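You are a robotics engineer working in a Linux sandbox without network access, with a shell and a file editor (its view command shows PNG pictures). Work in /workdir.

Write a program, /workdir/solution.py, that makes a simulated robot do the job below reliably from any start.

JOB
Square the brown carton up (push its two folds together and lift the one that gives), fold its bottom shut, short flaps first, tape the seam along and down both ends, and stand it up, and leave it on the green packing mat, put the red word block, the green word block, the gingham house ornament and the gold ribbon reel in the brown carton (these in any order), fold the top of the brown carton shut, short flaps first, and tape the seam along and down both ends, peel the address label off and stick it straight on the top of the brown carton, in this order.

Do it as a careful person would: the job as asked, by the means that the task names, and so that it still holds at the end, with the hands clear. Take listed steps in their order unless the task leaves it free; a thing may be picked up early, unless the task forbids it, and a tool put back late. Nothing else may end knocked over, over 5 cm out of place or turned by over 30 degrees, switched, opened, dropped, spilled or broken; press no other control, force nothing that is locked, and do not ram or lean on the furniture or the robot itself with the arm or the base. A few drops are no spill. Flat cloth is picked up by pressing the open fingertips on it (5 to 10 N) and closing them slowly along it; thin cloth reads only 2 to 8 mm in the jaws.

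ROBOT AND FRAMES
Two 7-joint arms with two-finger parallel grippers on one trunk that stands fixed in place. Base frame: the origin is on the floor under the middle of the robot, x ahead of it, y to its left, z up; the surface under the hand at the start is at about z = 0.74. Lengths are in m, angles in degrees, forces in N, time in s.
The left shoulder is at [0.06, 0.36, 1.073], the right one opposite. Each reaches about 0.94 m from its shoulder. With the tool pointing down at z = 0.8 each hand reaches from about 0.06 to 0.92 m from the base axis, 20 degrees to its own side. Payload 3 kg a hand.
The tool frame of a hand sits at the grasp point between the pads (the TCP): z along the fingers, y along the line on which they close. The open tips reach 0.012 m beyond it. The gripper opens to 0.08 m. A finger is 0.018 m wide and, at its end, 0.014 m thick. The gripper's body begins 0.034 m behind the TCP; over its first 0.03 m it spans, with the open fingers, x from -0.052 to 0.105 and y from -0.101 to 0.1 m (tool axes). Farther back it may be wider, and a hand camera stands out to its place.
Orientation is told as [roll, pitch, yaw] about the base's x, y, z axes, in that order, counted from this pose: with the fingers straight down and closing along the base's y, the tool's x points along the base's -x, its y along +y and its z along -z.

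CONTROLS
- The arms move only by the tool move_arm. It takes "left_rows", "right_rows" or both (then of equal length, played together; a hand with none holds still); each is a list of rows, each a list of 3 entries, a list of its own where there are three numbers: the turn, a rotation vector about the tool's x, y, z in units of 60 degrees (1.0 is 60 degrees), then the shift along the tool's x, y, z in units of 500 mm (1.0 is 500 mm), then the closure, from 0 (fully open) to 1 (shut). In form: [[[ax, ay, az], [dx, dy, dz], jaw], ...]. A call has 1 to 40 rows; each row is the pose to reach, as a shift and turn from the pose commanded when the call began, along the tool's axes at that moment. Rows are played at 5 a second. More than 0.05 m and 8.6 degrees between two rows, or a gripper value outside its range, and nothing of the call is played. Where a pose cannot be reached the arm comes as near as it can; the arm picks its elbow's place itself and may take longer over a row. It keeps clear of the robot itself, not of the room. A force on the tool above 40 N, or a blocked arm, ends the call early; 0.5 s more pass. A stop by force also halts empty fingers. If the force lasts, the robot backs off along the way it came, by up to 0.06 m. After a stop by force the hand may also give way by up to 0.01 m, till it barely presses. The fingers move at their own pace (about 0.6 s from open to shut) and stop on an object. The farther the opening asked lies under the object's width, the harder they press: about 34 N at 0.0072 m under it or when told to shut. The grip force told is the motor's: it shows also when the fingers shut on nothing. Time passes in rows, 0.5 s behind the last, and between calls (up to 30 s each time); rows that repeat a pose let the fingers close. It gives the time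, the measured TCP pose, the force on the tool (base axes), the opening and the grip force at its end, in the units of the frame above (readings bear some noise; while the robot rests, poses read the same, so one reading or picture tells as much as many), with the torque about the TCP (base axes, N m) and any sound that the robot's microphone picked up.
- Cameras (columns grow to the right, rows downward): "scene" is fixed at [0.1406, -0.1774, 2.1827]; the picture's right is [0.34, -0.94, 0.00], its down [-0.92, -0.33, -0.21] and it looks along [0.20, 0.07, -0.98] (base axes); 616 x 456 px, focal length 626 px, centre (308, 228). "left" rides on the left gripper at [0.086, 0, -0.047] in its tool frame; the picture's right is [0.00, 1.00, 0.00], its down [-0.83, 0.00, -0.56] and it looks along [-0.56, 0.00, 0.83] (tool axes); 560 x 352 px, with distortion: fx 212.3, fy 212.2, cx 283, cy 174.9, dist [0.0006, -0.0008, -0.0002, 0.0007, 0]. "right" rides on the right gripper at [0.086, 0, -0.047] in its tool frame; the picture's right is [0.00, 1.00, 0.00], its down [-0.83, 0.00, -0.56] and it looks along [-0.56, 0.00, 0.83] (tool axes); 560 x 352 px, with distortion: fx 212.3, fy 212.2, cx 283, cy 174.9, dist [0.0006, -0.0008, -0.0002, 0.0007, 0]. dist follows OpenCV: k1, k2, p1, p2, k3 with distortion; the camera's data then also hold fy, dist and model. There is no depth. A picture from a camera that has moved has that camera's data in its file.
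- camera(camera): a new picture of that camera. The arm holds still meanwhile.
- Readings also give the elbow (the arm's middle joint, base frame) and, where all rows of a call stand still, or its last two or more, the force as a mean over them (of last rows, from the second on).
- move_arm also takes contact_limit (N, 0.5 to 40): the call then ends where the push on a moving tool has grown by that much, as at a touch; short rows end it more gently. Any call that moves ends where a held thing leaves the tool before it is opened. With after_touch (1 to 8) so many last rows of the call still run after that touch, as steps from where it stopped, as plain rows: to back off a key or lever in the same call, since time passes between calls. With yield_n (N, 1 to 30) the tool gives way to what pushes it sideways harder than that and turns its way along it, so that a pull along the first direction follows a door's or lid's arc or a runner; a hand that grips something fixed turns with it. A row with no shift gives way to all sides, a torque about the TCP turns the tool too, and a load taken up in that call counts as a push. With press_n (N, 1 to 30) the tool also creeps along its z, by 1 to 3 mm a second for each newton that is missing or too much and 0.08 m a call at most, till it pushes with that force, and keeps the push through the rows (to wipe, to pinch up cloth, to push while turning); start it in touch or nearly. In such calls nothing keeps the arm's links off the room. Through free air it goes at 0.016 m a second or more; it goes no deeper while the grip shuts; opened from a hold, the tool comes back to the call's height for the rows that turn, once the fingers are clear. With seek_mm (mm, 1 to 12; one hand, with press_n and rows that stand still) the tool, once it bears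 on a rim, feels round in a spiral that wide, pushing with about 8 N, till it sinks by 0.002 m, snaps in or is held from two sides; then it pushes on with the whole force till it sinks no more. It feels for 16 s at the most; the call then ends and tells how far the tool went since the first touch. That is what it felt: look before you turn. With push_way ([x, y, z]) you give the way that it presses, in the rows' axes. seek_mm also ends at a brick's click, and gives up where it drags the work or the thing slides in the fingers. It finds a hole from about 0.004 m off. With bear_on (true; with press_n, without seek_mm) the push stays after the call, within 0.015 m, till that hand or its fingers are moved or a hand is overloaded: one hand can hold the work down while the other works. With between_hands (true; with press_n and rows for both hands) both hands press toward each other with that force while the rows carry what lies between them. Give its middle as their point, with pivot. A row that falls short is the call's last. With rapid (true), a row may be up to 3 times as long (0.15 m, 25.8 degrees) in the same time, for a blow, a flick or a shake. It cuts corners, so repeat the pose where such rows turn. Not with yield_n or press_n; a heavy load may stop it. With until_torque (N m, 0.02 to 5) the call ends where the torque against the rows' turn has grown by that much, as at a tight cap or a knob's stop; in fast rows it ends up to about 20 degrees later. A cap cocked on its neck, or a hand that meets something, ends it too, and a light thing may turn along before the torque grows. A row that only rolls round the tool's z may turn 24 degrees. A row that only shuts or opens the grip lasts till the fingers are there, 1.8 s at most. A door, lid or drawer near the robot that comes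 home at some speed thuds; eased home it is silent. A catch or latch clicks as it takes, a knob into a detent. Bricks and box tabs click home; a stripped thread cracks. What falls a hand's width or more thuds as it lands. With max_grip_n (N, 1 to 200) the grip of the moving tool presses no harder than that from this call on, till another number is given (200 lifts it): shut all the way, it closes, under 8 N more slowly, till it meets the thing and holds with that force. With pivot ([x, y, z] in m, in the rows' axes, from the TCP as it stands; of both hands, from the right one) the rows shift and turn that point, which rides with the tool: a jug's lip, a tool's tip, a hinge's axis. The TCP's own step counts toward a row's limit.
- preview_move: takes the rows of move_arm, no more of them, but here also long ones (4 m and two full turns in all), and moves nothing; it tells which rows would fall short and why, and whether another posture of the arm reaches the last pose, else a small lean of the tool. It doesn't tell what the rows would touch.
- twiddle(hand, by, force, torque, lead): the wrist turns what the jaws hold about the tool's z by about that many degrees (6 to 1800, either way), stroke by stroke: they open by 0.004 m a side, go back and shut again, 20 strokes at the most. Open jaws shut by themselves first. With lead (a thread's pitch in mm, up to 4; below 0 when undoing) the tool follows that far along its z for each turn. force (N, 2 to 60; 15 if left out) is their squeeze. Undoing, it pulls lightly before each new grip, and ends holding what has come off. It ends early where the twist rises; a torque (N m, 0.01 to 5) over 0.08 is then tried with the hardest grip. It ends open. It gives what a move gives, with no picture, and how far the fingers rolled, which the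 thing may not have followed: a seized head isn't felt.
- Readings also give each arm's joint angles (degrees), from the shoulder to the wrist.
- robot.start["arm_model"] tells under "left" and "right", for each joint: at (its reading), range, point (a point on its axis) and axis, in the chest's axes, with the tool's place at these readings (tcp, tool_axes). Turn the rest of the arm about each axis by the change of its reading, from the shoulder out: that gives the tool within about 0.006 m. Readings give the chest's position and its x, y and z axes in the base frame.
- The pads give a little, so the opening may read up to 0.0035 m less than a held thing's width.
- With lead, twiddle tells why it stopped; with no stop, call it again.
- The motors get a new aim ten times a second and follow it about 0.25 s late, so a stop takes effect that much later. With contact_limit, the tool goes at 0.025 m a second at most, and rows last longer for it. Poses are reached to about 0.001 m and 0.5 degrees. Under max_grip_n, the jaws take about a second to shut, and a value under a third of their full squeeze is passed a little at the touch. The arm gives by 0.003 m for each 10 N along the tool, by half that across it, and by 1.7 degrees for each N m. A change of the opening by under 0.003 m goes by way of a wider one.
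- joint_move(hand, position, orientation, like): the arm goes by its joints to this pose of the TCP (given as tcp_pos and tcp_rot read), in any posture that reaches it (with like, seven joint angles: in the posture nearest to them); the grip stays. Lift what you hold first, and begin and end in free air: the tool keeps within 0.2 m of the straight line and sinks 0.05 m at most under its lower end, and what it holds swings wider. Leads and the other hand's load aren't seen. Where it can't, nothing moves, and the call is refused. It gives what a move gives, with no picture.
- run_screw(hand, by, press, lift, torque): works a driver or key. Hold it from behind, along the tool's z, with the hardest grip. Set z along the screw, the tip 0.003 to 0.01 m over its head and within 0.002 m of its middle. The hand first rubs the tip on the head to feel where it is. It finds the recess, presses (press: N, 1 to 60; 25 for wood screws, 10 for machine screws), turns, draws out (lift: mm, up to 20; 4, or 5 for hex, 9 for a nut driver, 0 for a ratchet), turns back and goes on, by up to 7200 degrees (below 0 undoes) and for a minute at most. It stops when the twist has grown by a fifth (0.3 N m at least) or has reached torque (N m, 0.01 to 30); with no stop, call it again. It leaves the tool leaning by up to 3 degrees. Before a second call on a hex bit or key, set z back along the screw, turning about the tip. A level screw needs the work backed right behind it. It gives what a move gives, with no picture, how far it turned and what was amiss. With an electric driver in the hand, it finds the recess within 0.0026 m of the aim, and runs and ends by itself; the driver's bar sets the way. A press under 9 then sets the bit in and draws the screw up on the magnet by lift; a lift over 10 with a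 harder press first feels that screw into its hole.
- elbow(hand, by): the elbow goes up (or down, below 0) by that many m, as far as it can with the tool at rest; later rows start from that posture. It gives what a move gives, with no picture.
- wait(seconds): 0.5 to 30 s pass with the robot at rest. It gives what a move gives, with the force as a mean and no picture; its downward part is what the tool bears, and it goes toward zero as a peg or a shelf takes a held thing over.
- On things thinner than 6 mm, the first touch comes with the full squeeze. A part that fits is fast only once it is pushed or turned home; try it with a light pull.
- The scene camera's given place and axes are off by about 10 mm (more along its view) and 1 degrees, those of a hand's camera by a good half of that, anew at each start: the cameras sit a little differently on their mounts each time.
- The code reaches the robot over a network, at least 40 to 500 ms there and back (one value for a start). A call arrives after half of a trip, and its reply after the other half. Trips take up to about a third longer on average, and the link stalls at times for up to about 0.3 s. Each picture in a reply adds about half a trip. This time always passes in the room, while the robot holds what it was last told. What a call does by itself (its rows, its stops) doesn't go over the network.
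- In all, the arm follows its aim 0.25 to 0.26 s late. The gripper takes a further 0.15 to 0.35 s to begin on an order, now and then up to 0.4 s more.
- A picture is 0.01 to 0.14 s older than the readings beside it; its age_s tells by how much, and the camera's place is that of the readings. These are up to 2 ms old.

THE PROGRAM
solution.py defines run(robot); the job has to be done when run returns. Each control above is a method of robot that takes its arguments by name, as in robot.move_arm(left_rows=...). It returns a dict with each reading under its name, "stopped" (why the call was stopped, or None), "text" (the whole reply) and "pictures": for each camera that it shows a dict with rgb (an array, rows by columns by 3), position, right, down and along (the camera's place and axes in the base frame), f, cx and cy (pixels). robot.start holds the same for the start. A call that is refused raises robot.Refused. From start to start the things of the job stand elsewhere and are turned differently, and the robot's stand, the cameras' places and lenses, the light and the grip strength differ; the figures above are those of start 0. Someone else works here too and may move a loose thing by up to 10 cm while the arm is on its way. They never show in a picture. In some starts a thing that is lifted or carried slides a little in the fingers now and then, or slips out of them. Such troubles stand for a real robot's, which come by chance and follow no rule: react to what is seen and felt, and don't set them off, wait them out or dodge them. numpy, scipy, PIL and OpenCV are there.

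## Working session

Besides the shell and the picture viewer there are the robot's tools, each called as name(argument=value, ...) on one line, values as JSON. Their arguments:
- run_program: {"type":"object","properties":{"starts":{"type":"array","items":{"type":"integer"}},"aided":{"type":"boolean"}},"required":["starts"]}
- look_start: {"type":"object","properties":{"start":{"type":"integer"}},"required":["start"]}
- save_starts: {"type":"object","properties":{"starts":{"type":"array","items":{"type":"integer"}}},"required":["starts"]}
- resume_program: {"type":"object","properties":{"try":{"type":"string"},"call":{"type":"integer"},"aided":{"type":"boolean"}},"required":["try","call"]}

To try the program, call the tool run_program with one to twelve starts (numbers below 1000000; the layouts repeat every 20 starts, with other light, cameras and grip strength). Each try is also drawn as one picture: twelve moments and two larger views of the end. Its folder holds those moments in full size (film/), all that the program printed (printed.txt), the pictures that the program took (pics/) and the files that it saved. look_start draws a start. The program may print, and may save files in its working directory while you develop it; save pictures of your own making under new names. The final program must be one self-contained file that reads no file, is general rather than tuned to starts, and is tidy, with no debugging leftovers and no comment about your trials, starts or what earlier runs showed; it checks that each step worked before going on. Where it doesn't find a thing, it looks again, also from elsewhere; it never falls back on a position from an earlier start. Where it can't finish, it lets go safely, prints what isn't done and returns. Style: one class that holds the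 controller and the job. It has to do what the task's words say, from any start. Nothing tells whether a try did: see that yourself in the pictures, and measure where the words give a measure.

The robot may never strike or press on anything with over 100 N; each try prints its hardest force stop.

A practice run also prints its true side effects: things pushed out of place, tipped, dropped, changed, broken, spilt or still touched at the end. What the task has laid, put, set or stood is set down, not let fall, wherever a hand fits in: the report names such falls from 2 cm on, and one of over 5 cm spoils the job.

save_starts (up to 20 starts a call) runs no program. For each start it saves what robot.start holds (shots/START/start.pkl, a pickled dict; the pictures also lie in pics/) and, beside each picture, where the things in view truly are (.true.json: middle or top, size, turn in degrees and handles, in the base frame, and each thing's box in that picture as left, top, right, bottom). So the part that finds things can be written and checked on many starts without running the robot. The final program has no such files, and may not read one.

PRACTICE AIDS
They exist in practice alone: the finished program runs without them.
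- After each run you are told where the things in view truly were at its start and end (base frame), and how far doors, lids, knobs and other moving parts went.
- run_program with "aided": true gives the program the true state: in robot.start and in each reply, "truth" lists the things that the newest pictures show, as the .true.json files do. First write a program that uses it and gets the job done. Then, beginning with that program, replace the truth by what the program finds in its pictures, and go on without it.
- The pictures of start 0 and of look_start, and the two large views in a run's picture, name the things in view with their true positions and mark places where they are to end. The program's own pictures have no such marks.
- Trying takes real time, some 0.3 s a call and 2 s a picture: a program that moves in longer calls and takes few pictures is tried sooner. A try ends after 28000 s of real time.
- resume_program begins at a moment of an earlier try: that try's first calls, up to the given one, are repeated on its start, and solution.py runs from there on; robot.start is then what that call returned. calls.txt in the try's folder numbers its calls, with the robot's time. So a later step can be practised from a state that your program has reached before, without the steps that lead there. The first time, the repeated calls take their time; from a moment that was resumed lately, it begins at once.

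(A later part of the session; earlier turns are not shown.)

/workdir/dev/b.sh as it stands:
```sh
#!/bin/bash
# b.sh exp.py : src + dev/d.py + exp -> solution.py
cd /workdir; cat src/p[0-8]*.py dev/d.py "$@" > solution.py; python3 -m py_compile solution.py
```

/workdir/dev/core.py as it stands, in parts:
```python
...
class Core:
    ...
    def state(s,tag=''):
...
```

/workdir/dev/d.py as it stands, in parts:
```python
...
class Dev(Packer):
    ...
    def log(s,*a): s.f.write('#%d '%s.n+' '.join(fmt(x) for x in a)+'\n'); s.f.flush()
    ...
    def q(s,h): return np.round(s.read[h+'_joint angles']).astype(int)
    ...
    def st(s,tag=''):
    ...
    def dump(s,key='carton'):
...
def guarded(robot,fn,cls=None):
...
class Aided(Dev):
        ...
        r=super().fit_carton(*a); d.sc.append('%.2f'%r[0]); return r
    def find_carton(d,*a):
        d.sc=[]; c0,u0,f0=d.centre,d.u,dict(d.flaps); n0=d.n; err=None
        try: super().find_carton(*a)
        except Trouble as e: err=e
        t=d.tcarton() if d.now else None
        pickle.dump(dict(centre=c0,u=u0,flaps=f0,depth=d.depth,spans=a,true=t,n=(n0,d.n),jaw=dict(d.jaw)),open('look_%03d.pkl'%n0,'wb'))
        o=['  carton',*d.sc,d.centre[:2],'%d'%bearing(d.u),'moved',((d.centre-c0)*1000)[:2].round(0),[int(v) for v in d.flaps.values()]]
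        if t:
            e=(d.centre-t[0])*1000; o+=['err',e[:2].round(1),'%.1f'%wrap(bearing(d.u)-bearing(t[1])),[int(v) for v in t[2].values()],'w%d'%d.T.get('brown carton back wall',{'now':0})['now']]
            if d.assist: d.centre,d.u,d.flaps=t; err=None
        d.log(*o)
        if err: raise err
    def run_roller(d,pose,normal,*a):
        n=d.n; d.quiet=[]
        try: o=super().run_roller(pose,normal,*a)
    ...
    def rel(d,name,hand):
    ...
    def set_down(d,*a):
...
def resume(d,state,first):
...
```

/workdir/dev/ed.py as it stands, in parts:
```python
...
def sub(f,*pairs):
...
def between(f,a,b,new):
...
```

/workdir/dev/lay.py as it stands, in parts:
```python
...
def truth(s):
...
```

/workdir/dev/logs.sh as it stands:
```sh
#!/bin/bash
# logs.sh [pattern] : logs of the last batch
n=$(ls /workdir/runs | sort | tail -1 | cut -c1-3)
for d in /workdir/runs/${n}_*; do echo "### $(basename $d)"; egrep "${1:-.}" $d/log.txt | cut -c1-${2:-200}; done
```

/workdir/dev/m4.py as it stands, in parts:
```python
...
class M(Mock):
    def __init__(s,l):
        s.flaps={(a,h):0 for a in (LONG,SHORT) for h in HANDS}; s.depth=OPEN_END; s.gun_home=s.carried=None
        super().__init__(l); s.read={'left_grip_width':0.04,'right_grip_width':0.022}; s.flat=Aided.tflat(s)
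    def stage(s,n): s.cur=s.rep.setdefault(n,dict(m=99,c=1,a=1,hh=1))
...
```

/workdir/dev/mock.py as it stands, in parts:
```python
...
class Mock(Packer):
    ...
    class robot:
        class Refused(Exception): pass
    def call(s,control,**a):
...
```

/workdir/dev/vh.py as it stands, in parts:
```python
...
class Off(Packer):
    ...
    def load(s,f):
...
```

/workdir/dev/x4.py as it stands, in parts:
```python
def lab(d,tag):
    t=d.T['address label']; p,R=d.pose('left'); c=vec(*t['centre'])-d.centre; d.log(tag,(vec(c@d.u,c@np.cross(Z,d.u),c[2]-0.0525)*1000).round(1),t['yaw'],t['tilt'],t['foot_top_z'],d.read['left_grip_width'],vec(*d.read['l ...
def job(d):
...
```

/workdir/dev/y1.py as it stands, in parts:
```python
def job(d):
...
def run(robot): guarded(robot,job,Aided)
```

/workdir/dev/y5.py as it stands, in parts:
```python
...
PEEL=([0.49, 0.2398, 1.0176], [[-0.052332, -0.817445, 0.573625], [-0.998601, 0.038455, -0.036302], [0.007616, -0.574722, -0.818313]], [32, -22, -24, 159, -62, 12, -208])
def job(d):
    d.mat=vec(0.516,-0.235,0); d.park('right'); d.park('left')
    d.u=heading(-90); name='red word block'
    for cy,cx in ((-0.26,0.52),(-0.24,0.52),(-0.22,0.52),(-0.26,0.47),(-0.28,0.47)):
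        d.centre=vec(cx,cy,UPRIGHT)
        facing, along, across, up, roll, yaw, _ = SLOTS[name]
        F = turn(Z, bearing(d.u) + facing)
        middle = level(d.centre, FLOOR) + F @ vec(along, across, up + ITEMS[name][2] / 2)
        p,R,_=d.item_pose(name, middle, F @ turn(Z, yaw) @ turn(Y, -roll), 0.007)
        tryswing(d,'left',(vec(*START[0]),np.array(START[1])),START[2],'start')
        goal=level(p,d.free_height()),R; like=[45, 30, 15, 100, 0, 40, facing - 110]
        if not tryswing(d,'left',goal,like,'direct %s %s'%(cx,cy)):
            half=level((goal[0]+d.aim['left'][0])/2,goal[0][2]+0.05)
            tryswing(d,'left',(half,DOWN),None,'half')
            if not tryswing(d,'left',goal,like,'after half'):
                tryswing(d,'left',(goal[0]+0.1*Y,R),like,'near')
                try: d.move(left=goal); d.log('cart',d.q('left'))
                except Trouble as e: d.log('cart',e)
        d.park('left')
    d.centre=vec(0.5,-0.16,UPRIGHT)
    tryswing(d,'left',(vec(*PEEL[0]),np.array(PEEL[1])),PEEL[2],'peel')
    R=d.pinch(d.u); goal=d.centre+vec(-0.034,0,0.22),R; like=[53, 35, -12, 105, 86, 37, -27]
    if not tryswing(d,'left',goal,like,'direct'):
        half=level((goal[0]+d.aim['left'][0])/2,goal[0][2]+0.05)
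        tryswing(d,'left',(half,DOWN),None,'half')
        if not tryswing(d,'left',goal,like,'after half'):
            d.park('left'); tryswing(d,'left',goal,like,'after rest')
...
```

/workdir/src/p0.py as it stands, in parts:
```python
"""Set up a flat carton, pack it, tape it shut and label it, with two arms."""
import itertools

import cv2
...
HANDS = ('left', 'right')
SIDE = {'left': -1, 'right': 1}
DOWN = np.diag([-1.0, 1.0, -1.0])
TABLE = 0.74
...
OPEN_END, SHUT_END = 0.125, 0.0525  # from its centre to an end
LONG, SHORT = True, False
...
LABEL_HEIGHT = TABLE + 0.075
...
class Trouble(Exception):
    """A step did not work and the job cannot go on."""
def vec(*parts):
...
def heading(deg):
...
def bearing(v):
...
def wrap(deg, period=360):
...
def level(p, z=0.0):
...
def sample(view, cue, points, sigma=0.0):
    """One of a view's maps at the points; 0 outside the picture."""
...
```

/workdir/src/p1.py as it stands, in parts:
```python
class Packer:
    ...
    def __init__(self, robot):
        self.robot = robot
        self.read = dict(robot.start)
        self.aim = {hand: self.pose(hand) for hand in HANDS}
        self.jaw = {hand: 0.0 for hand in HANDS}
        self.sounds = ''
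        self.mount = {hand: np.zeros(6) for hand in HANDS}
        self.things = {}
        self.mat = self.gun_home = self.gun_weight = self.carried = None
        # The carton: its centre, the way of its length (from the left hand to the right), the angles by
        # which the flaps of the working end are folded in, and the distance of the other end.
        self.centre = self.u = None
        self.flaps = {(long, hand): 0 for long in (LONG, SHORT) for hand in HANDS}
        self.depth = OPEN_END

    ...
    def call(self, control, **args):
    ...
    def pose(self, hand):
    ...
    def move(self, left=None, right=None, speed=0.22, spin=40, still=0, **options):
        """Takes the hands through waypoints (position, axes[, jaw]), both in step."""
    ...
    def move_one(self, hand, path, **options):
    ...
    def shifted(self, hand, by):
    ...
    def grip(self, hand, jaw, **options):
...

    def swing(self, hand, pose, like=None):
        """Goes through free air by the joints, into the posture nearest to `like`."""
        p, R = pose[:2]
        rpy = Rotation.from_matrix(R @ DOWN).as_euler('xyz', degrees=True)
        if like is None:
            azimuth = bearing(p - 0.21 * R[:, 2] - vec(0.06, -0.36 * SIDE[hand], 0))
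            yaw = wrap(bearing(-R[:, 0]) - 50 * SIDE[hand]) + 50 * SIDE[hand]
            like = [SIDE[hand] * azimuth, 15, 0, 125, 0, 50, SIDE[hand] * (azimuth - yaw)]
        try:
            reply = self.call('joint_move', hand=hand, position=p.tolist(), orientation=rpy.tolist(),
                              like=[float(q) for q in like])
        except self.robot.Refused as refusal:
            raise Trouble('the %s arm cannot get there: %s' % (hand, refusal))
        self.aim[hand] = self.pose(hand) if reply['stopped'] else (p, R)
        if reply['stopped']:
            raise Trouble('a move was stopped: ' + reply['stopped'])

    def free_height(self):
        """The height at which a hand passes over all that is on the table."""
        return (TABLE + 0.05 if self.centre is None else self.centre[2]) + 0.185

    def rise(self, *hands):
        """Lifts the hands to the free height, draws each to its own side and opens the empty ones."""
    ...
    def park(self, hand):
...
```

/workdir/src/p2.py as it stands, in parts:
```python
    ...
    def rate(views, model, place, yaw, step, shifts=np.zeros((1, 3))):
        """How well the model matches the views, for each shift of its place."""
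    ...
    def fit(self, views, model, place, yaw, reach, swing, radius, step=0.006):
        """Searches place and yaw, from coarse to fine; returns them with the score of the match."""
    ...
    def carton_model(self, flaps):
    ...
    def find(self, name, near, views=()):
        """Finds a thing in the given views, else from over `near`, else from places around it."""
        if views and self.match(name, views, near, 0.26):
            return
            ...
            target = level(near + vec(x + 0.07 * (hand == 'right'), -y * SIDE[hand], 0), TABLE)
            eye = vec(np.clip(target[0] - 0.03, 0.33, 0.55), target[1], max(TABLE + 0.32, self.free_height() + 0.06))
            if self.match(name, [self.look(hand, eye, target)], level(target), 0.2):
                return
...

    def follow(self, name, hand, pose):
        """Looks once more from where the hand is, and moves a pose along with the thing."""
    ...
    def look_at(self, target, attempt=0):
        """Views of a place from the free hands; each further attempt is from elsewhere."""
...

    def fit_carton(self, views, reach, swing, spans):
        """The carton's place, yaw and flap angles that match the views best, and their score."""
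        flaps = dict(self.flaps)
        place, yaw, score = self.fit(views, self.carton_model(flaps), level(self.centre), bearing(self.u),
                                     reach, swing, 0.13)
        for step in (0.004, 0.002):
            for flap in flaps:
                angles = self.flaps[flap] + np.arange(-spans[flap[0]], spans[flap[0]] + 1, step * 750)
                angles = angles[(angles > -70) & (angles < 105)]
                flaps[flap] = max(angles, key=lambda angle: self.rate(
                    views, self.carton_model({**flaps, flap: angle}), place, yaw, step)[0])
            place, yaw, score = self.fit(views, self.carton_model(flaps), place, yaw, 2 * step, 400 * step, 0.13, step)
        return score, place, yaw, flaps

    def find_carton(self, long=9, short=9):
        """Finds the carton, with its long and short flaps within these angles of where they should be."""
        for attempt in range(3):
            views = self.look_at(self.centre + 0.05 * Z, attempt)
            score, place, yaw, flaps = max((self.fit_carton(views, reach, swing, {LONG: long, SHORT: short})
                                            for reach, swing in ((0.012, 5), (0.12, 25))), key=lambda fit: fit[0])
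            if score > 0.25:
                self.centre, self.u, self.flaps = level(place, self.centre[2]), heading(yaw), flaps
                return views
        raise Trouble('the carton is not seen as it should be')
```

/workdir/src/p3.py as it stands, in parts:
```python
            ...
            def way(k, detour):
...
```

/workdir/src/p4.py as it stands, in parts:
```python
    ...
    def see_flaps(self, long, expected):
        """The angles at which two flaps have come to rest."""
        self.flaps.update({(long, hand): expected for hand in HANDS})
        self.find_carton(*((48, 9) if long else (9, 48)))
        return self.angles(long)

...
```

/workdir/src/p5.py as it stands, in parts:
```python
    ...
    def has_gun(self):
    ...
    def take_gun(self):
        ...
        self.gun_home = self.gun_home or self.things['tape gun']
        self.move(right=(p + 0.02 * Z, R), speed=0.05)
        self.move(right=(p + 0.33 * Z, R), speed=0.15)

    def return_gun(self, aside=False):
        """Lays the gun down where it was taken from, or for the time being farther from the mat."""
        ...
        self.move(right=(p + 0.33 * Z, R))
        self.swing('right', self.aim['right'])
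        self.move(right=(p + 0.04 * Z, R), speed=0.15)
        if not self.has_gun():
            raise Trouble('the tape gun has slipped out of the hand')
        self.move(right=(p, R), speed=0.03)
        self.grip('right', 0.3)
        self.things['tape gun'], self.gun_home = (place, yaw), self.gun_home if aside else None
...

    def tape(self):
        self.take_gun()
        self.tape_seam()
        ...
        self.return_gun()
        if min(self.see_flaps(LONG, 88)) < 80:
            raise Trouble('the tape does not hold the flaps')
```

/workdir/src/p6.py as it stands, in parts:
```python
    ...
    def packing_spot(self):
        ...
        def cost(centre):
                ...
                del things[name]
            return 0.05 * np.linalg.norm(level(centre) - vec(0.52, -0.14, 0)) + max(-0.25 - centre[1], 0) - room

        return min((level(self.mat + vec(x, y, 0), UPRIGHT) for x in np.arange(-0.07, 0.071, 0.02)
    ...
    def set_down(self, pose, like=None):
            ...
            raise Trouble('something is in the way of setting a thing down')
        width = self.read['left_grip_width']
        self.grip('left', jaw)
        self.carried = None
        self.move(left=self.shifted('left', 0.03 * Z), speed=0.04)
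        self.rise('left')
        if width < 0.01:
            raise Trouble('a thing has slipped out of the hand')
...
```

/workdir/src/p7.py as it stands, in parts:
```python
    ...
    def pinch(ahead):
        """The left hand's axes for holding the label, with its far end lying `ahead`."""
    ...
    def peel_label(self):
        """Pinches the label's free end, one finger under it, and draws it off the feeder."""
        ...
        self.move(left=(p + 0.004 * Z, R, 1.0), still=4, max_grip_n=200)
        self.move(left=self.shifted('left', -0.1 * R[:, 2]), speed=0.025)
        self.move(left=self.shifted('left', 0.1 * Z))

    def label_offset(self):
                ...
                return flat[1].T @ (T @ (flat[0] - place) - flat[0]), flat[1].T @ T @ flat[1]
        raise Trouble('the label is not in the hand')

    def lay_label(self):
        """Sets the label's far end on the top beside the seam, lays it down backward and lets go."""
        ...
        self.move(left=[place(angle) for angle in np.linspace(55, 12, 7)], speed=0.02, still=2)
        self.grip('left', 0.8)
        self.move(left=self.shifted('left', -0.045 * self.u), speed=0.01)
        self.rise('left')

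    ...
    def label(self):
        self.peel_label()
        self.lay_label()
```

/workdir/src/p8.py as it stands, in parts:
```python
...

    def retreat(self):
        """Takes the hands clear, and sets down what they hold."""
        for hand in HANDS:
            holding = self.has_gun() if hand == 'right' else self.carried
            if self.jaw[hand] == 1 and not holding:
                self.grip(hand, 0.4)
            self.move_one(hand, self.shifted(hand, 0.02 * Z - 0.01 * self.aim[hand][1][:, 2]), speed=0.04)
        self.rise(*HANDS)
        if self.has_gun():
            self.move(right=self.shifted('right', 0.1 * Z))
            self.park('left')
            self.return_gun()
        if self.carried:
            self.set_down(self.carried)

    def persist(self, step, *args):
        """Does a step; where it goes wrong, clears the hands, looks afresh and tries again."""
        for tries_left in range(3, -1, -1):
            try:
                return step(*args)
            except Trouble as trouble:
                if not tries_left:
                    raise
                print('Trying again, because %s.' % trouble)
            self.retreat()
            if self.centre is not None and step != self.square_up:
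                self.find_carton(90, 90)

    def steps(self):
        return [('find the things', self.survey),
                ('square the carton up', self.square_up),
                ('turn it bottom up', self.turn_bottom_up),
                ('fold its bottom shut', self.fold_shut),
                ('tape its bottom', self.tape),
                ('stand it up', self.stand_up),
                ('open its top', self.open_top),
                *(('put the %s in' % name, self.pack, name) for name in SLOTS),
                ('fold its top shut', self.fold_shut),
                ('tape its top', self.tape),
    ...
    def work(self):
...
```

View /workdir/view/a.png

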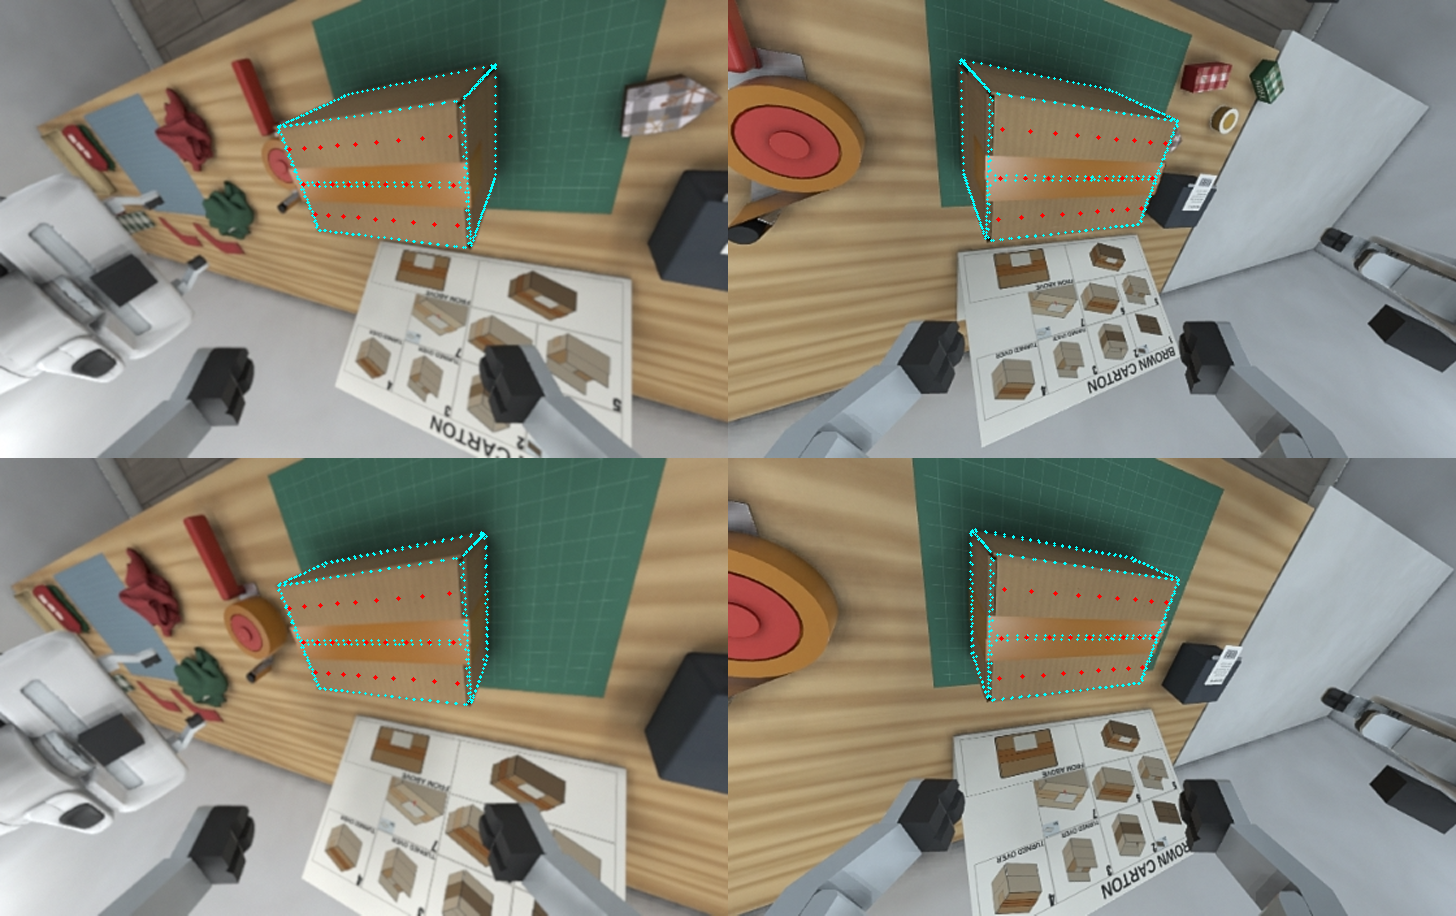

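```bash
cd /workdir; cp -r src src_bak7; PYTHONPATH=dev python3 - <<'E'
from ed import *
sub('src/p0.py','import itertools\n','import contextlib\nimport itertools\n')
between('src/p1.py','    def swing(self','    def free_height','''    def joint_move(self, hand, pose, like=None):
        """Goes by the joints into the posture nearest to `like`; tells whether there is a way."""
        p, R = pose[:2]
        rpy = Rotation.from_matrix(R @ DOWN).as_euler('xyz', degrees=True)
        if like is None:
            azimuth = bearing(p - 0.21 * R[:, 2] - vec(0.06, -0.36 * SIDE[hand], 0))
            yaw = wrap(bearing(-R[:, 0]) - 50 * SIDE[hand]) + 50 * SIDE[hand]
            like = [SIDE[hand] * azimuth, 15, 0, 125, 0, 50, SIDE[hand] * (azimuth - yaw)]
        try:
            reply = self.call('joint_move', hand=hand, position=p.tolist(), orientation=rpy.tolist(),
                              like=[float(q) for q in like])
        except self.robot.Refused:
            return False
        self.aim[hand] = self.pose(hand) if reply['stopped'] else (p, R)
        if reply['stopped']:
            raise Trouble('a move was stopped: ' + reply['stopped'])
        return True

    def swing(self, hand, pose, like=None):
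        """Goes through free air to a pose, by a detour if there is no direct way."""
        start, goal = self.aim[hand][0], pose[0]
        halfway = level((start + goal) / 2, max(start[2], goal[2], self.free_height()) + 0.06)
        for detour in (None, (halfway, DOWN), (halfway - SIDE[hand] * 0.12 * Y + 0.06 * Z, DOWN)):
            if (not detour or self.joint_move(hand, detour)) and self.joint_move(hand, pose, like):
                return
        raise Trouble('the %s arm finds no way' % hand)

''')
sub('src/p1.py',"self.mat = self.gun_home = self.gun_weight = self.carried = None","self.mat = self.gun_home = self.gun_posture = self.gun_weight = self.carried = None")
sub('src/p2.py',"""            eye = vec(np.clip(target[0] - 0.03, 0.33, 0.55), target[1], max(TABLE + 0.32, self.free_height() + 0.06))
""","""            eye = vec(np.clip(target[0] - 0.03, 0.33, 0.55), np.clip(target[1] + 0.3 * SIDE[hand], -0.38, 0.38)
                      - 0.3 * SIDE[hand], max(TABLE + 0.32, self.free_height() + 0.06))
""")
between('src/p2.py','    def fit_carton','        raise Trouble(\'the carton is not seen as','''    def fit_carton(self, views, reach, swing, spans):
        """The carton's place, yaw and flap angles that match the views best, and their score."""
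        flaps = dict(self.flaps)
        place, yaw, score = self.fit(views, self.carton_model(flaps), level(self.centre), bearing(self.u),
                                     reach, swing, 0.13)
        for step in (0.004, 0.002):
            for flap, expected in self.flaps.items():
                angles = expected + np.arange(-spans[flap[0]], spans[flap[0]] + 1, step * 750)
                flaps[flap] = max(angles[(angles > -70) & (angles < 100)], key=lambda angle: self.rate(
                    views, self.carton_model({**flaps, flap: angle}), place, yaw, step)[0] - 0.0003 * abs(angle - expected))
            place, yaw, score = self.fit(views, self.carton_model(flaps), place, yaw, 2 * step, 400 * step, 0.13, step)
        return score, place, yaw, flaps

    def find_carton(self, long=0, short=0, views=()):
        """Finds the carton, with its long and short flaps within these angles of where they should be."""
        for attempt in range(len(views) > 0, 3):
            views = [*views, *self.look_at(self.centre + 0.05 * Z, attempt)]
            score, place, yaw, flaps = max((self.fit_carton(views, reach, swing, {LONG: long, SHORT: short})
                                            for reach, swing in ((0.012, 5), (0.12, 25))), key=lambda fit: fit[0])
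            if score > 0.3:
                self.centre, self.u, self.flaps = level(place, self.centre[2]), heading(yaw), flaps
                return views
''')
sub('src/p4.py',"((48, 9) if long else (9, 48))","((48, 0) if long else (0, 48))")
sub('src/p5.py',"""        self.move(right=(p + 0.02 * Z, R), speed=0.05)
        self.move(right=(p + 0.33 * Z, R), speed=0.15)
""","""        self.move(right=(p + 0.035 * Z, R), speed=0.02)
        self.gun_posture = self.read['right_joint angles']
        self.swing('right', (p + 0.33 * Z, R))
""","""        self.swing('right', self.aim['right'])
        self.move(right=(p + 0.04 * Z, R), speed=0.15)
        if not self.has_gun():
            raise Trouble('the tape gun has slipped out of the hand')
        self.move(right=(p, R), speed=0.03)
""","""        self.swing('right', self.aim['right'])
        self.swing('right', (p + 0.035 * Z, R), self.gun_posture)
        if not self.has_gun():
            raise Trouble('the tape gun has slipped out of the hand')
        self.move(right=(p, R), speed=0.02)
""","""        if min(self.see_flaps(LONG, 88)) < 80:
            raise Trouble('the tape does not hold the flaps')
""","""        self.flaps.update({(LONG, hand): 90 for hand in HANDS})
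        views = self.find_carton()
        if not (self.shows_tape(views) or self.shows_tape(views + self.look_at(self.centre + 0.05 * Z, 1))):
            raise Trouble('the seam is not taped')
""","""    def tape(self):
""",'''    def shows_tape(self, views):
        """Whether the seam has the tape's colour; gloss may wash it out in some of the views."""
        seam = self.centre + SHUT_END * Z + np.outer(np.linspace(-0.1, 0.1, 9), self.u)
        strips = seam + np.outer([0, -0.05, 0.05], np.cross(Z, self.u))[:, None]
        shades = np.array([sample(view, 'orange', strips, 1.5) for view in views])
        return ((shades[:, 0] - shades[:, 1:].max(axis=1)).max(axis=0) > 0.15).mean() > 0.6

    def tape(self):
''')
sub('src/p6.py',"""            return 0.05 * np.linalg.norm(level(centre) - vec(0.52, -0.14, 0)) + max(-0.25 - centre[1], 0) - room
""","""            stretch = max(np.linalg.norm(level(centre) - vec(0.06, 0.36, 0)) - 0.75, 0)
            return 0.05 * np.linalg.norm(level(centre) - vec(0.52, -0.14, 0)) + 5 * stretch - room
""","""        width = self.read['left_grip_width']
        self.grip('left', jaw)
""","""        slipped = self.read['left_grip_width'] < 0.01
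        self.grip('left', jaw)
""","if width < 0.01:","if slipped:")
sub('src/p7.py',"""        self.move(left=self.shifted('left', -0.1 * R[:, 2]), speed=0.025)
""","""        self.carried = p + 0.004 * Z, R, 0.6
        self.move(left=self.shifted('left', -0.1 * R[:, 2]), speed=0.025)
""","""        raise Trouble('the label is not in the hand')
""","""        self.carried = None
        raise Trouble('the label is not in the hand')
""","""        self.grip('left', 0.8)
""","""        self.grip('left', 0.8)
        self.carried = None
""","""        self.peel_label()
        self.lay_label()
""","""        if not self.carried:
            self.peel_label()
        self.lay_label()
""")
between('src/p8.py','    def retreat(self)','    def steps(self)','''    def retreat(self):
        """Takes the hands clear of what they touch."""
        for hand in HANDS:
            with contextlib.suppress(Trouble):
                if self.jaw[hand] == 1 and not (self.has_gun() if hand == 'right' else self.carried):
                    self.grip(hand, 0.4)
            with contextlib.suppress(Trouble):
                self.move_one(hand, self.shifted(hand, 0.02 * Z - 0.01 * self.aim[hand][1][:, 2]), speed=0.04)
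        with contextlib.suppress(Trouble):
            self.rise(*HANDS)

    def put_back(self):
        """Sets down what the hands hold, where it came from."""
        if self.has_gun():
            self.move(right=self.shifted('right', 0.1 * Z))
            self.park('left')
            self.return_gun()
        if self.carried:
            self.set_down(self.carried)

    def persist(self, step, *args):
        """Does a step; where it goes wrong, clears the hands, looks afresh and tries again."""
        for tries in range(1, 6):
            try:
                if tries > 1:
                    self.retreat()
                    if step != self.label:
                        self.put_back()
                    if self.centre is not None and step != self.square_up:
                        span = 96 if step in (self.fold_shut, self.tape, self.open_top) else 0
                        self.find_carton(span, span, self.look_at(self.centre + 0.05 * Z))
                return step(*args)
            except Trouble as trouble:
                if tries == 5:
                    raise
                print('Trying again, because %s.' % trouble)

''')
sub('src/p8.py',"""                self.retreat()
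            except (Trouble, self.robot.Refused)""","""                self.retreat()
                self.put_back()
            except (Trouble, self.robot.Refused)""")
sub('dev/d.py',"""    def find_carton(d,*a):
        d.sc=[]""","""    def joint_move(d,h,pose,like=None):
        ok=super().joint_move(h,pose,like)
        if not ok: d.log('  REFUSED',h,d.q(h),pose[0],like,d.q('right'))
        return ok
    def shows_tape(d,v):
        ok=super().shows_tape(v); d.log('  taped',ok); return ok
    def find_carton(d,*a):
        d.sc=[]; views=None""","try: super().find_carton(*a)","try: views=super().find_carton(*a)","spans=a,","spans=a[:2],","        if err: raise err\n","        if err: raise err\n        return views\n")
sub('dev/mock.py',"class Refused(Exception): pass","class Refused(Exception): pass")
sub('dev/m4.py',"s.read={'left_grip_width':0.04,","s.read={'right_joint angles':None,'left_grip_width':0.04,","s.cur=c\n","s.cur=c; return []\n    def shows_tape(s,v): return True\n")
E
python3 - <<'E'
import pickle,numpy as np
s=pickle.load(open('/workdir/runs/062_start47/state_634_put_on_mat.pkl','rb'))
def r(v):
    if isinstance(v,np.ndarray): return 'vec(*%r)'%v.round(6).tolist()
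    if isinstance(v,dict): return '{'+','.join('%r:%s'%(k,r(x)) for k,x in v.items())+'}'
    if isinstance(v,tuple): return '('+','.join(r(x) for x in v)+',)'
    return repr(float(v)) if isinstance(v,(np.floating,np.integer)) else repr(v)
print(r(s))
E
cat > dev/res.py <<'E'
# res.py state.pkl first_step [extra] -> dev/yr.py
import pickle,numpy as np,sys
s=pickle.load(open(sys.argv[1],'rb'))
def r(v):
    if isinstance(v,np.ndarray): return 'vec(*%r)'%v.round(6).tolist()
    if isinstance(v,dict): return '{'+','.join('%r:%s'%(k,r(x)) for k,x in v.items())+'}'
    if isinstance(v,tuple): return '('+','.join(r(x) for x in v)+',)'
    return repr(float(v)) if isinstance(v,(np.floating,np.integer)) else repr(v)
open('/workdir/dev/yr.py','w').write('def job(d):\n    resume(d,%s,%r)\n    %s\n    d.work(); d.st(); d.dump("label")\ndef run(robot): guarded(robot,job,Aided)\n'%(r(s),sys.argv[2],sys.argv[3] if len(sys.argv)>3 else ''))
E
python3 dev/res.py runs/062_start47/state_634_put_on_mat.pkl "stick"; dev/b.sh dev/yr.py; python3 -c "import solution" && cd dev && OMP_NUM_THREADS=1 timeout 500 python3 m4.py 2>&1 | cut -c1-250 | tail -22
```

```text
{'mount':{'left':vec(*[0.001153, -0.006119, 0.001091, 0.003359, 0.000226, 0.007127]),'right':vec(*[0.008249, -0.000667, -0.003115, -0.003516, 0.003546, -0.003371])},'things':{'tape gun':(vec(*[0.381432, -0.439246, 0.0]),-0.9549296585513787,),'label feeder':(vec(*[0.576766, 0.227421, 0.0]),-3.8197186342054863,)},'mat':vec(*[0.466099, -0.085246, 0.0]),'centre':vec(*[0.501023, -0.124899, 0.7925]),'u':vec(*[0.01, -0.99995, 0.0]),'flaps':{(True, 'left'):90.4,(True, 'right'):90.4,(False, 'left'):92.0,(False, 'right'):91.7},'depth':0.0525,'gun_home':None}
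The job is done.
The job is done.
The job is done.
The job is done.
The job is done.
The job is done.
square_0 joint 7:3 14:4 15:4 r[-52, 39, 54, 152, 60, -30, -76][0.462,-0.402,0.769][('square_up', 798), ('take_gun', 1034)] | clr 1:-14r:gun 18:-13r:gun 7:-12r:gun | arm 10:137 | hand 3:20
look     joint 14:18 15:18 7:21 r[-7, -41, 2, 156, 31, 73, -30][0.375,-0.302,1.084][('look_at', 666), ('joint_move', 361)] | clr 0:206l:feeder 1:206l:feeder 2:206l:feeder | arm 16:263 | hand 0:108
turn_bo0 joint 14:5 15:5 7:6 r[2, -12, 8, 169, 20, 22, -88][0.389,-0.309,0.874][('carry', 875), ('lower', 403)] | clr 8:11r:gun 18:14l:feeder 13:15l:feeder | arm 1:239 | hand 11:148
fold_sh0 joint 16:8 10:9 11:9 r[-4, -15, 33, 166, 40, 15, -44][0.415,-0.22,0.908][('turn_to', 984), ('carry', 884)] | clr 3:77l:feeder 16:77l:feeder 19:77l:feeder | arm 16:134 | hand 16:23
tape0    joint 1:11 0:12 2:12 r[-49, 8, 32, 163, 13, -7, -22][0.45,-0.486,0.839][('tape', 1139), ('return_gun', 1059)] | clr 0:32r:table 1:32r:table 2:32r:table | arm 4:141 | hand 0:75
stand_u0 joint 17:0 5:1 14:1 r[17, 7, -6, 156, 126, 28, -209][0.44,-0.278,0.822][('roll_over', 912), ('carry', 883)] | clr 9:4l:block 13:6l:feeder 8:9r:gun | arm 0:234 | hand 0:148
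open_to1 joint 16:23 17:25 10:26 r[-15, -2, 8, 151, 25, 36, -28][0.476,-0.39,0.896][('spread', 944), ('lower', 403)] | clr 18:4l:feeder 14:19l:feeder 15:19l:feeder | arm 3:184 | hand 11:31
packred  joint 17:8 2:12 11:15 l[37, -23, 5, 166, -38, 14, -120][0.351,0.079,0.978][('pack', 1258), ('lift', 1211)] | clr 11:12l:block 5:15l:ornament 19:15l:feeder | arm 11:340 | hand 11:113
packgre  joint 5:2 7:6 6:9 l[-1, -25, 5, 172, 37, 45, 46][0.329,0.295,0.901][('pack', 1258), ('lift', 1202)] | clr 19:18l:ornament 13:20l:feeder 12:22l:reel | arm 11:205 | hand 11:120
packgin  joint 15:-185 18:18 19:27 l[164, -39, -148, 151, 13, -33, -209][0.477,0.131,0.761][('lift', 1207), ('grip', 349)] | clr 13:7l:feeder 7:8l:feeder 10:8l:reel | arm 11:237 | hand 11:102
packgol  joint 14:4 13:7 5:10 l[11, -9, 9, 170, -11, 25, -39][0.346,0.261,0.847][('pack', 1258), ('lift', 1211)] | clr 11:9l:feeder 4:17l:feeder 15:17l:feeder | arm 11:247 | hand 12:105
fold_sh1 joint 16:6 9:6 5:7 r[-3, -33, 19, 168, 30, 32, -44][0.408,-0.276,0.978][('carry', 889), ('rise', 390)] | clr 16:12l:feeder 3:25l:feeder 19:25l:feeder | arm 12:134 | hand 1:23
tape1    joint 7:3 1:8 9:11 r[-52, 39, 54, 152, 60, -30, -76][0.462,-0.402,0.769][('tape', 1136), ('take_gun', 1034)] | clr 0:32r:table 1:32r:table 2:32r:table | arm 18:162 | hand 0:75
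put_on_1 joint 16:5 9:6 18:6 r[10, -32, 2, 169, 14, 30, -35][0.408,-0.286,0.978][('carry', 874), ('joint_move', 361)] | clr 16:12l:feeder 9:22r:gun 13:25l:feeder | arm 16:255 | hand 0:163
label1   joint 10:0 4:6 0:6 l[-16, 8, 34, 129, -52, 15, -209][0.635,0.147,1.014][('label', 1358), ('peel_label', 1292)] | clr 0:59l:table 1:59l:table 2:59l:table | arm 16:299 | hand 7:31
press_l1 joint 7:28 8:28 9:28 l[4, -28, 0, 146, 0, 63, 4][0.45,0.335,1.08][('park', 411), ('joint_move', 361)] | clr 18:72l:feeder 9:91l:gun 13:101l:feeder | arm 7:282 | hand 0:108
```

resume_program(try="062_start47", call=634, aided=true)

```text
start 47: the program ran to its end; ended at 1422 s after 71 calls; force stops 1, the hardest at 40 N; side effects: none; picture: runs/067_start47/film.png
truly, at the start (base frame, m): brown carton middle [0.38, -0.091, 0.742], turned -86.0 degrees; green packing mat top [0.466, -0.085, 0.74], turned -90.0 degrees; red word block middle [0.359, 0.167, 0.758], turned 104.0 degrees; brown carton inside top [0.335, -0.094, 0.818], turned -86.0 degrees; green word block middle [0.338, 0.36, 0.758], turned 61.0 degrees; gingham house ornament middle [0.483, 0.135, 0.751], turned 5.0 degrees; gold ribbon reel middle [0.427, 0.279, 0.754], turned 76.0 degrees; address label middle [0.578, 0.225, 0.815], turned -94.0 degrees; label feeder middle [0.616, 0.223, 0.777], turned -94.0 degrees; brown carton back top flap middle [0.48, -0.234, 0.751], turned to 0.0 degrees (shut 90.0, open 0.0); carton leaflet middle [0.822, -0.058, 0.873], turned -92.0 degrees; brown carton front top flap middle [0.468, -0.084, 0.742], turned to 0.0 degrees (shut 90.0, open 0.0); brown carton left top flap middle [0.462, -0.05, 0.748], turned to 0.0 degrees (shut 90.0, open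 0.0); brown carton back wall middle [0.391, -0.24, 0.751], turned to 178.0 degrees (shut 90.0, open 0.0); brown carton left wall middle [0.377, -0.056, 0.748], turned to 2.0 degrees (shut 90.0, open 0.0); red tape gun middle [0.479, -0.423, 0.769], turned -2.0 degrees
truly, at the end (base frame, m): brown carton middle [0.578, -0.124, 0.792], turned -90.0 degrees; address label middle [0.466, -0.126, 0.845], turned -180.0 degrees; red tape gun middle [0.473, -0.424, 0.769], turned -1.0 degrees; brown carton right top flap middle [0.501, -0.197, 0.838], turned to 91.6 degrees (shut 90.0, open 0.0); brown carton right wall middle [0.501, -0.236, 0.792], turned to 90.5 degrees (shut 90.0, open 0.0); label feeder middle [0.616, 0.223, 0.777], turned -94.0 degrees; brown carton back top flap middle [0.462, -0.123, 0.843], turned to 90.3 degrees (shut 90.0, open 0.0); brown carton front top flap middle [0.54, -0.124, 0.843], turned to 90.3 degrees (shut 90.0, open 0.0); brown carton back wall middle [0.424, -0.123, 0.792], turned to 89.5 degrees (shut 90.0, open 0.0); red t-shirt middle [0.427, -0.762, 0.762], its own corners (two of the hem, then the upper outer ends) [[0.483, -0.717, 0.756], [0.48, -0.749, 0.741], [0.423, -0.734, 0.741], [0.48, -0.866, 0.741]], the middle of its top edge [0.392, -0.778, 0.744], 23% lying open
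truly, parts that move: brown carton back top flap turns from 90 (shut) to 0 (open) degrees: 0 at the start, -84.3 to 90.4 on the way, 90.3 at the end; brown carton front top flap turns from 90 (shut) to 0 (open) degrees: 0 at the start, -85.4 to 90.4 on the way, 90.3 at the end; brown carton left top flap turns from 90 (shut) to 0 (open) degrees: 0 at the start, -85.6 to 155.3 on the way, 91.9 at the end; brown carton back wall turns from 90 (shut) to 0 (open) degrees: 178 at the start, 45 to 178 on the way, 89.5 at the end; brown carton left wall turns from 90 (shut) to 0 (open) degrees: 2 at the start, 2 to 135 on the way, 90.5 at the end; brown carton back bottom flap turns from 90 (shut) to 0 (open) degrees: 0 at the start, -84.9 to 90.4 on the way, 90 at the end; brown carton left bottom flap turns from 90 (shut) to 0 (open) degrees: 0 at the start, 0 to 155.1 on the way, 89.7 at the end; brown carton front bottom flap turns from 90 (shut) to 0 (open) degrees: 0 at the start, -86.3 to 90.4 on the way, 90 at the end
Trying again, because a move was stopped: stopped in row 3 (left hand): the force on the tool passed its limit at 40 N (the readings are from after the stop); the commanded pose is now the measured one.
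The job is done.
```

```bash
cd /workdir; dev/logs.sh . 260
```

```text
### 067_start47
#0 == label t=1294
#3   feeder True 1.42 [0.577,0.226] -3 err [-1.,1.,0.]
#5   feeder True 1.44 [0.578,0.227] -3 err [0.,2.,0.]
#9  ! stopped in row 3 (left hand): the force on the tool passed its limit at 40 N (the readings are from after the stop); the commanded pose is now the measured one
#9 TROUBLE a move was stopped: stopped in row 3 (left hand): the force on the tool passed its limit at 40 N (the readings are from after the stop); the commanded [('label', 1358), ('peel_label', 1289), ('move', 311)] [22,19,-9,131,-152,6,-109] [-12,-26,0,144,0
#21   carton 0.59 0.59 [0.501,-0.124] -89 moved [-0.,1.] [90, 90, 92, 91] err [-0.4,1.1] 0.4 [90, 90, 92, 91] w89
#24   feeder True 1.45 [0.568,0.228] -3 err [-1.,0.,0.]
#26   feeder True 1.40 [0.568,0.229] -2 err [-1.,1.,2.]
#33   REFUSED left [38,-24,-29,160,-68,16,-202] [0.467,-0.122,1.017] [53, 35, -12, 105, 86, 37, -27] [-12,-26,0,144,0,62,-12]
#38   offset [-0.9,0.,-8.] [0.,-0.5,0.]
#38   in hand 1.20 (array([ 2.,  3., 52.]), 59)
#44 == press_label t=1389
#48   label 1.16 (array([-0.03466667, -0.00333333,  0.0525    ]), '-0.8') (array([-0.03457856, -0.00221211,  0.0525    ]), -180.0, 0, [0.844, 0.845])
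#71  t=1421 L [0.,0.,0.1] R [-0.3,-0.,0.2] btf=90 bw=89 ftf=90 rtf=91 rw=90
#71    address label [0.466,-0.126,0.845] -180.000 0
#71    label feeder [0.616,0.223,0.777] -94.000 0
#71 END t=1421
```

```bash
cd /workdir; sed -n '1280,1293p' solution.py; sed -n '80,86p' runs/062_start47/log.txt | cut -c1-200; sed -n '80,85p' runs/062_start54/log.txt | cut -c1-200; python3 - <<'E'
import json
for l in open('/workdir/runs/067_start47/truth.jsonl'):
    r=json.loads(l)
    if r['n'] in range(4,13) or r['n'] in range(26,34):
        print(r['n'],r['t'],[(t['name'],t['centre'],t.get('tilt'),t.get('foot_top_z'),t.get('size')) for t in r['truth'] if 'label' in t['name']])
E
python3 dev/mont.py view/a.png 2 1.3 runs/067_start47/p005_left.png runs/067_start47/p026_left.png runs/067_start47/p038_right.png runs/067_start47/p046_left.png
```

```text
        R = self.pinch(ahead)
        p = level(place - 0.027 * ahead, LABEL_HEIGHT + 0.003) - 0.012 * R[:, 2]
        self.swing('left', (p - 0.05 * ahead + 0.14 * Z, R),
                   [60, 38, -30, 120, 120, 16, -10] if yaw < -10 else [40, 35, -15, 110, -70, 28, -155])
        p, R = self.follow('label feeder', 'left', (p, R))
        self.move(left=(p - 0.05 * ahead, R, 0.6), speed=0.1)
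        if self.move(left=(p, R), contact_limit=6)['stopped']:
            raise Trouble('something is in the way of the hand')
        self.move(left=(p + 0.002 * Z, R, 0.85), still=3)
        self.move(left=(p + 0.004 * Z, R, 1.0), still=4, max_grip_n=200)
        self.carried = p + 0.004 * Z, R, 0.6
        self.move(left=self.shifted('left', -0.1 * R[:, 2]), speed=0.025)
        self.move(left=self.shifted('left', 0.1 * Z))

#618 == put_on_mat t=1262
#634   carton 0.64 0.64 [0.501,-0.127] -89 moved [1.,-2.] [90, 85, 87, 87] err [-0.4,-2.3] 0.1 [90, 90, 92, 91] w89
#634 == label t=1294
#637   feeder True 1.40 [0.577,0.226] -4 err [-1.,1.,-1.]
#639   feeder True 1.45 [0.578,0.227] -3 err [0.,2.,0.]
#646 TROUBLE the left arm cannot get there: it found no way there; nothing moved [('label', 1332), ('lay_label', 1292)] [32,-22,-24,159,-62,12,-208] [-12,-27,0,144,0,62,-12] btf=90 lbf=89 ltf=92 lw=90
#654   carton 0.65 0.65 [0.501,-0.127] -89 moved [-0.,-2.] [90, 66, 83, 84] err [-0.4,-2.4] 0.2 [90, 90, 92, 91] w89
#619 == put_on_mat t=1290
#635   carton 0.62 0.62 [0.501,-0.16] -90 moved [1.,0.] [94, 90, 83, 84] err [0.6,0.3] 0.6 [90, 90, 90, 91] w91
#635 == label t=1323
#638   feeder True 1.55 [0.584,0.165] 0 err [0.,-0.,0.]
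#640   feeder True 1.55 [0.585,0.166] 0 err [1.,1.,0.]
#647 TROUBLE the left arm cannot get there: it found no way there; nothing moved [('label', 1332), ('lay_label', 1292)] [31,-15,-10,153,-58,16,-196] [-18,-24,0,142,0,62,-18] ftf=90 lbf=89 ltf=90 lw=88
4 1304.1 [('address label', [0.578, 0.225, 0.815], 0, [0.814, 0.816], [0.06, 0.09, 0.0]), ('label feeder', [0.616, 0.223, 0.777], 0, [0.74, 0.815], [0.12, 0.118, 0.075])]
5 None [('address label', [0.578, 0.225, 0.815], 0, [0.814, 0.816], [0.06, 0.09, 0.0]), ('label feeder', [0.616, 0.223, 0.777], 0, [0.74, 0.815], [0.12, 0.118, 0.075])]
6 1306.8 [('address label', [0.578, 0.225, 0.815], 0, [0.814, 0.816], [0.06, 0.09, 0.0]), ('label feeder', [0.616, 0.223, 0.777], 0, [0.74, 0.815], [0.12, 0.118, 0.075])]
7 1309.4 [('address label', [0.578, 0.225, 0.815], 0, [0.814, 0.816], [0.06, 0.09, 0.0]), ('label feeder', [0.616, 0.223, 0.777], 0, [0.74, 0.815], [0.12, 0.118, 0.075])]
8 1310.8 [('address label', [0.579, 0.225, 0.821], 0, [0.815, 0.827], [0.06, 0.09, 0.0]), ('label feeder', [0.616, 0.222, 0.777], 0, [0.74, 0.815], [0.12, 0.118, 0.075])]
9 1312.0 [('address label', [0.581, 0.225, 0.827], 13, [0.815, 0.84], [0.06, 0.09, 0.0]), ('label feeder', [0.616, 0.222, 0.777], 0, [0.74, 0.815], [0.12, 0.118, 0.075])]
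10 1314.0 [('address label', [0.569, 0.227, 0.82], 4, [0.815, 0.825], [0.06, 0.09, 0.0]), ('label feeder', [0.616, 0.223, 0.777], 0, [0.74, 0.815], [0.12, 0.118, 0.075])]
11 1315.5 [('address label', [0.569, 0.228, 0.814], 4, [0.81, 0.818], [0.06, 0.09, 0.0]), ('label feeder', [0.616, 0.223, 0.777], 0, [0.74, 0.815], [0.12, 0.118, 0.075])]
12 1316.9 [('address label', [0.569, 0.228, 0.814], 4, [0.811, 0.817], [0.06, 0.09, 0.0]), ('label feeder', [0.616, 0.223, 0.777], 0, [0.74, 0.815], [0.12, 0.118, 0.075])]
26 None [('address label', [0.569, 0.228, 0.814], 4, [0.811, 0.817], [0.06, 0.09, 0.0]), ('label feeder', [0.616, 0.223, 0.777], 0, [0.74, 0.815], [0.12, 0.118, 0.075])]
27 1348.3 [('address label', [0.569, 0.228, 0.814], 4, [0.811, 0.817], [0.06, 0.09, 0.0]), ('label feeder', [0.616, 0.223, 0.777], 0, [0.74, 0.815], [0.12, 0.118, 0.075])]
28 1350.9 [('address label', [0.569, 0.228, 0.815], 3, [0.813, 0.817], [0.06, 0.09, 0.0]), ('label feeder', [0.616, 0.223, 0.777], 0, [0.74, 0.815], [0.12, 0.118, 0.075])]
29 1352.3 [('address label', [0.579, 0.227, 0.818], 2, [0.815, 0.82], [0.06, 0.09, 0.0]), ('label feeder', [0.616, 0.223, 0.777], 0, [0.74, 0.815], [0.12, 0.118, 0.075])]
30 1354.0 [('address label', [0.581, 0.227, 0.823], 0, [0.815, 0.832], [0.06, 0.09, 0.0]), ('label feeder', [0.616, 0.223, 0.777], 0, [0.74, 0.815], [0.12, 0.118, 0.075])]
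31 1358.6 [('address label', [0.505, 0.231, 0.869], 60, [0.83, 0.908], [0.06, 0.09, 0.0]), ('label feeder', [0.616, 0.223, 0.777], 0, [0.74, 0.815], [0.12, 0.118, 0.075])]
32 1359.8 [('address label', [0.505, 0.23, 0.969], 59, [0.93, 1.007], [0.06, 0.09, 0.0]), ('label feeder', [0.616, 0.223, 0.777], 0, [0.74, 0.815], [0.12, 0.118, 0.075])]
```

View /workdir/view/a.png

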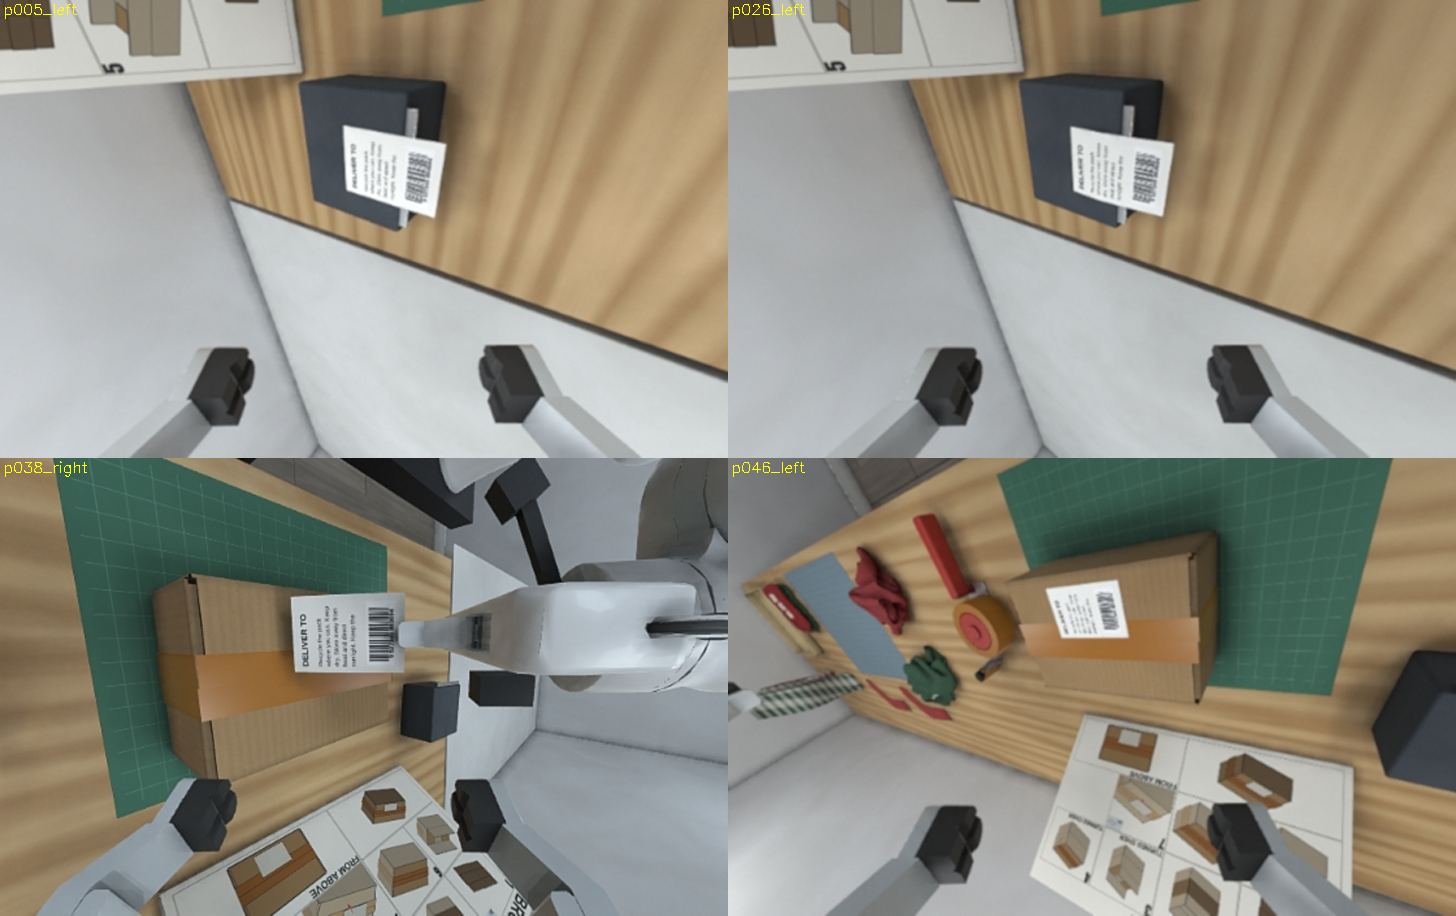

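```bash
cd /workdir; cat > dev/lab.py <<'E'
def F(d,tag):
    t=d.now.get('address label',{}); f=d.now.get('label feeder',{})
    p,R=d.pose('left'); q,S=d.aim['left']
    d.log(tag,vec(*d.read['left_contact_force']),'w',d.read['left_grip_width'],'off',((p-q)*1000).round(1),Rotation.from_matrix(S.T@R).as_rotvec(degrees=True).round(1),t.get('centre'),t.get('tilt'),t.get('foot_top_z'),f.get('centre'),d.q('left'))
def peel(d,back=0.027,steps=((0,0.002,0.85),(0,0.003,0.9),(0,0.0035,0.95),(0,0.004,1.0))):
    d.park('right'); d.find('label feeder', d.things['label feeder'][0])
    place, yaw = d.things['label feeder']; ahead = heading(yaw); R = d.pinch(ahead)
    p = level(place - back * ahead, LABEL_HEIGHT + 0.003) - 0.012 * R[:, 2]
    d.swing('left', (p - 0.05 * ahead + 0.14 * Z, R),[60, 38, -30, 120, 120, 16, -10] if yaw < -10 else [40, 35, -15, 110, -70, 28, -155]); F(d,'over')
    p, R = d.follow('label feeder', 'left', (p, R))
    d.move(left=(p - 0.05 * ahead, R, 0.6), speed=0.1); F(d,'before')
    d.move(left=(p, R), contact_limit=6); F(d,'at')
    for a,z,j in steps:
        d.move(left=(p + z * Z+a*ahead, R, j), still=3,max_grip_n=200); F(d,'jaw %s'%j)
    for k in range(3): d.move(left=d.shifted('left', -0.012 * R[:, 2]), speed=0.025); F(d,'pull')
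    d.move(left=d.shifted('left', -0.064 * R[:, 2]), speed=0.025); F(d,'pull'); d.log(d.rel('address label','left'))
E
python3 dev/res.py runs/062_start47/state_634_put_on_mat.pkl "stick" "peel(d); return"; cat dev/lab.py >> dev/yr.py; dev/b.sh dev/yr.py
```

```text
(no output)
```

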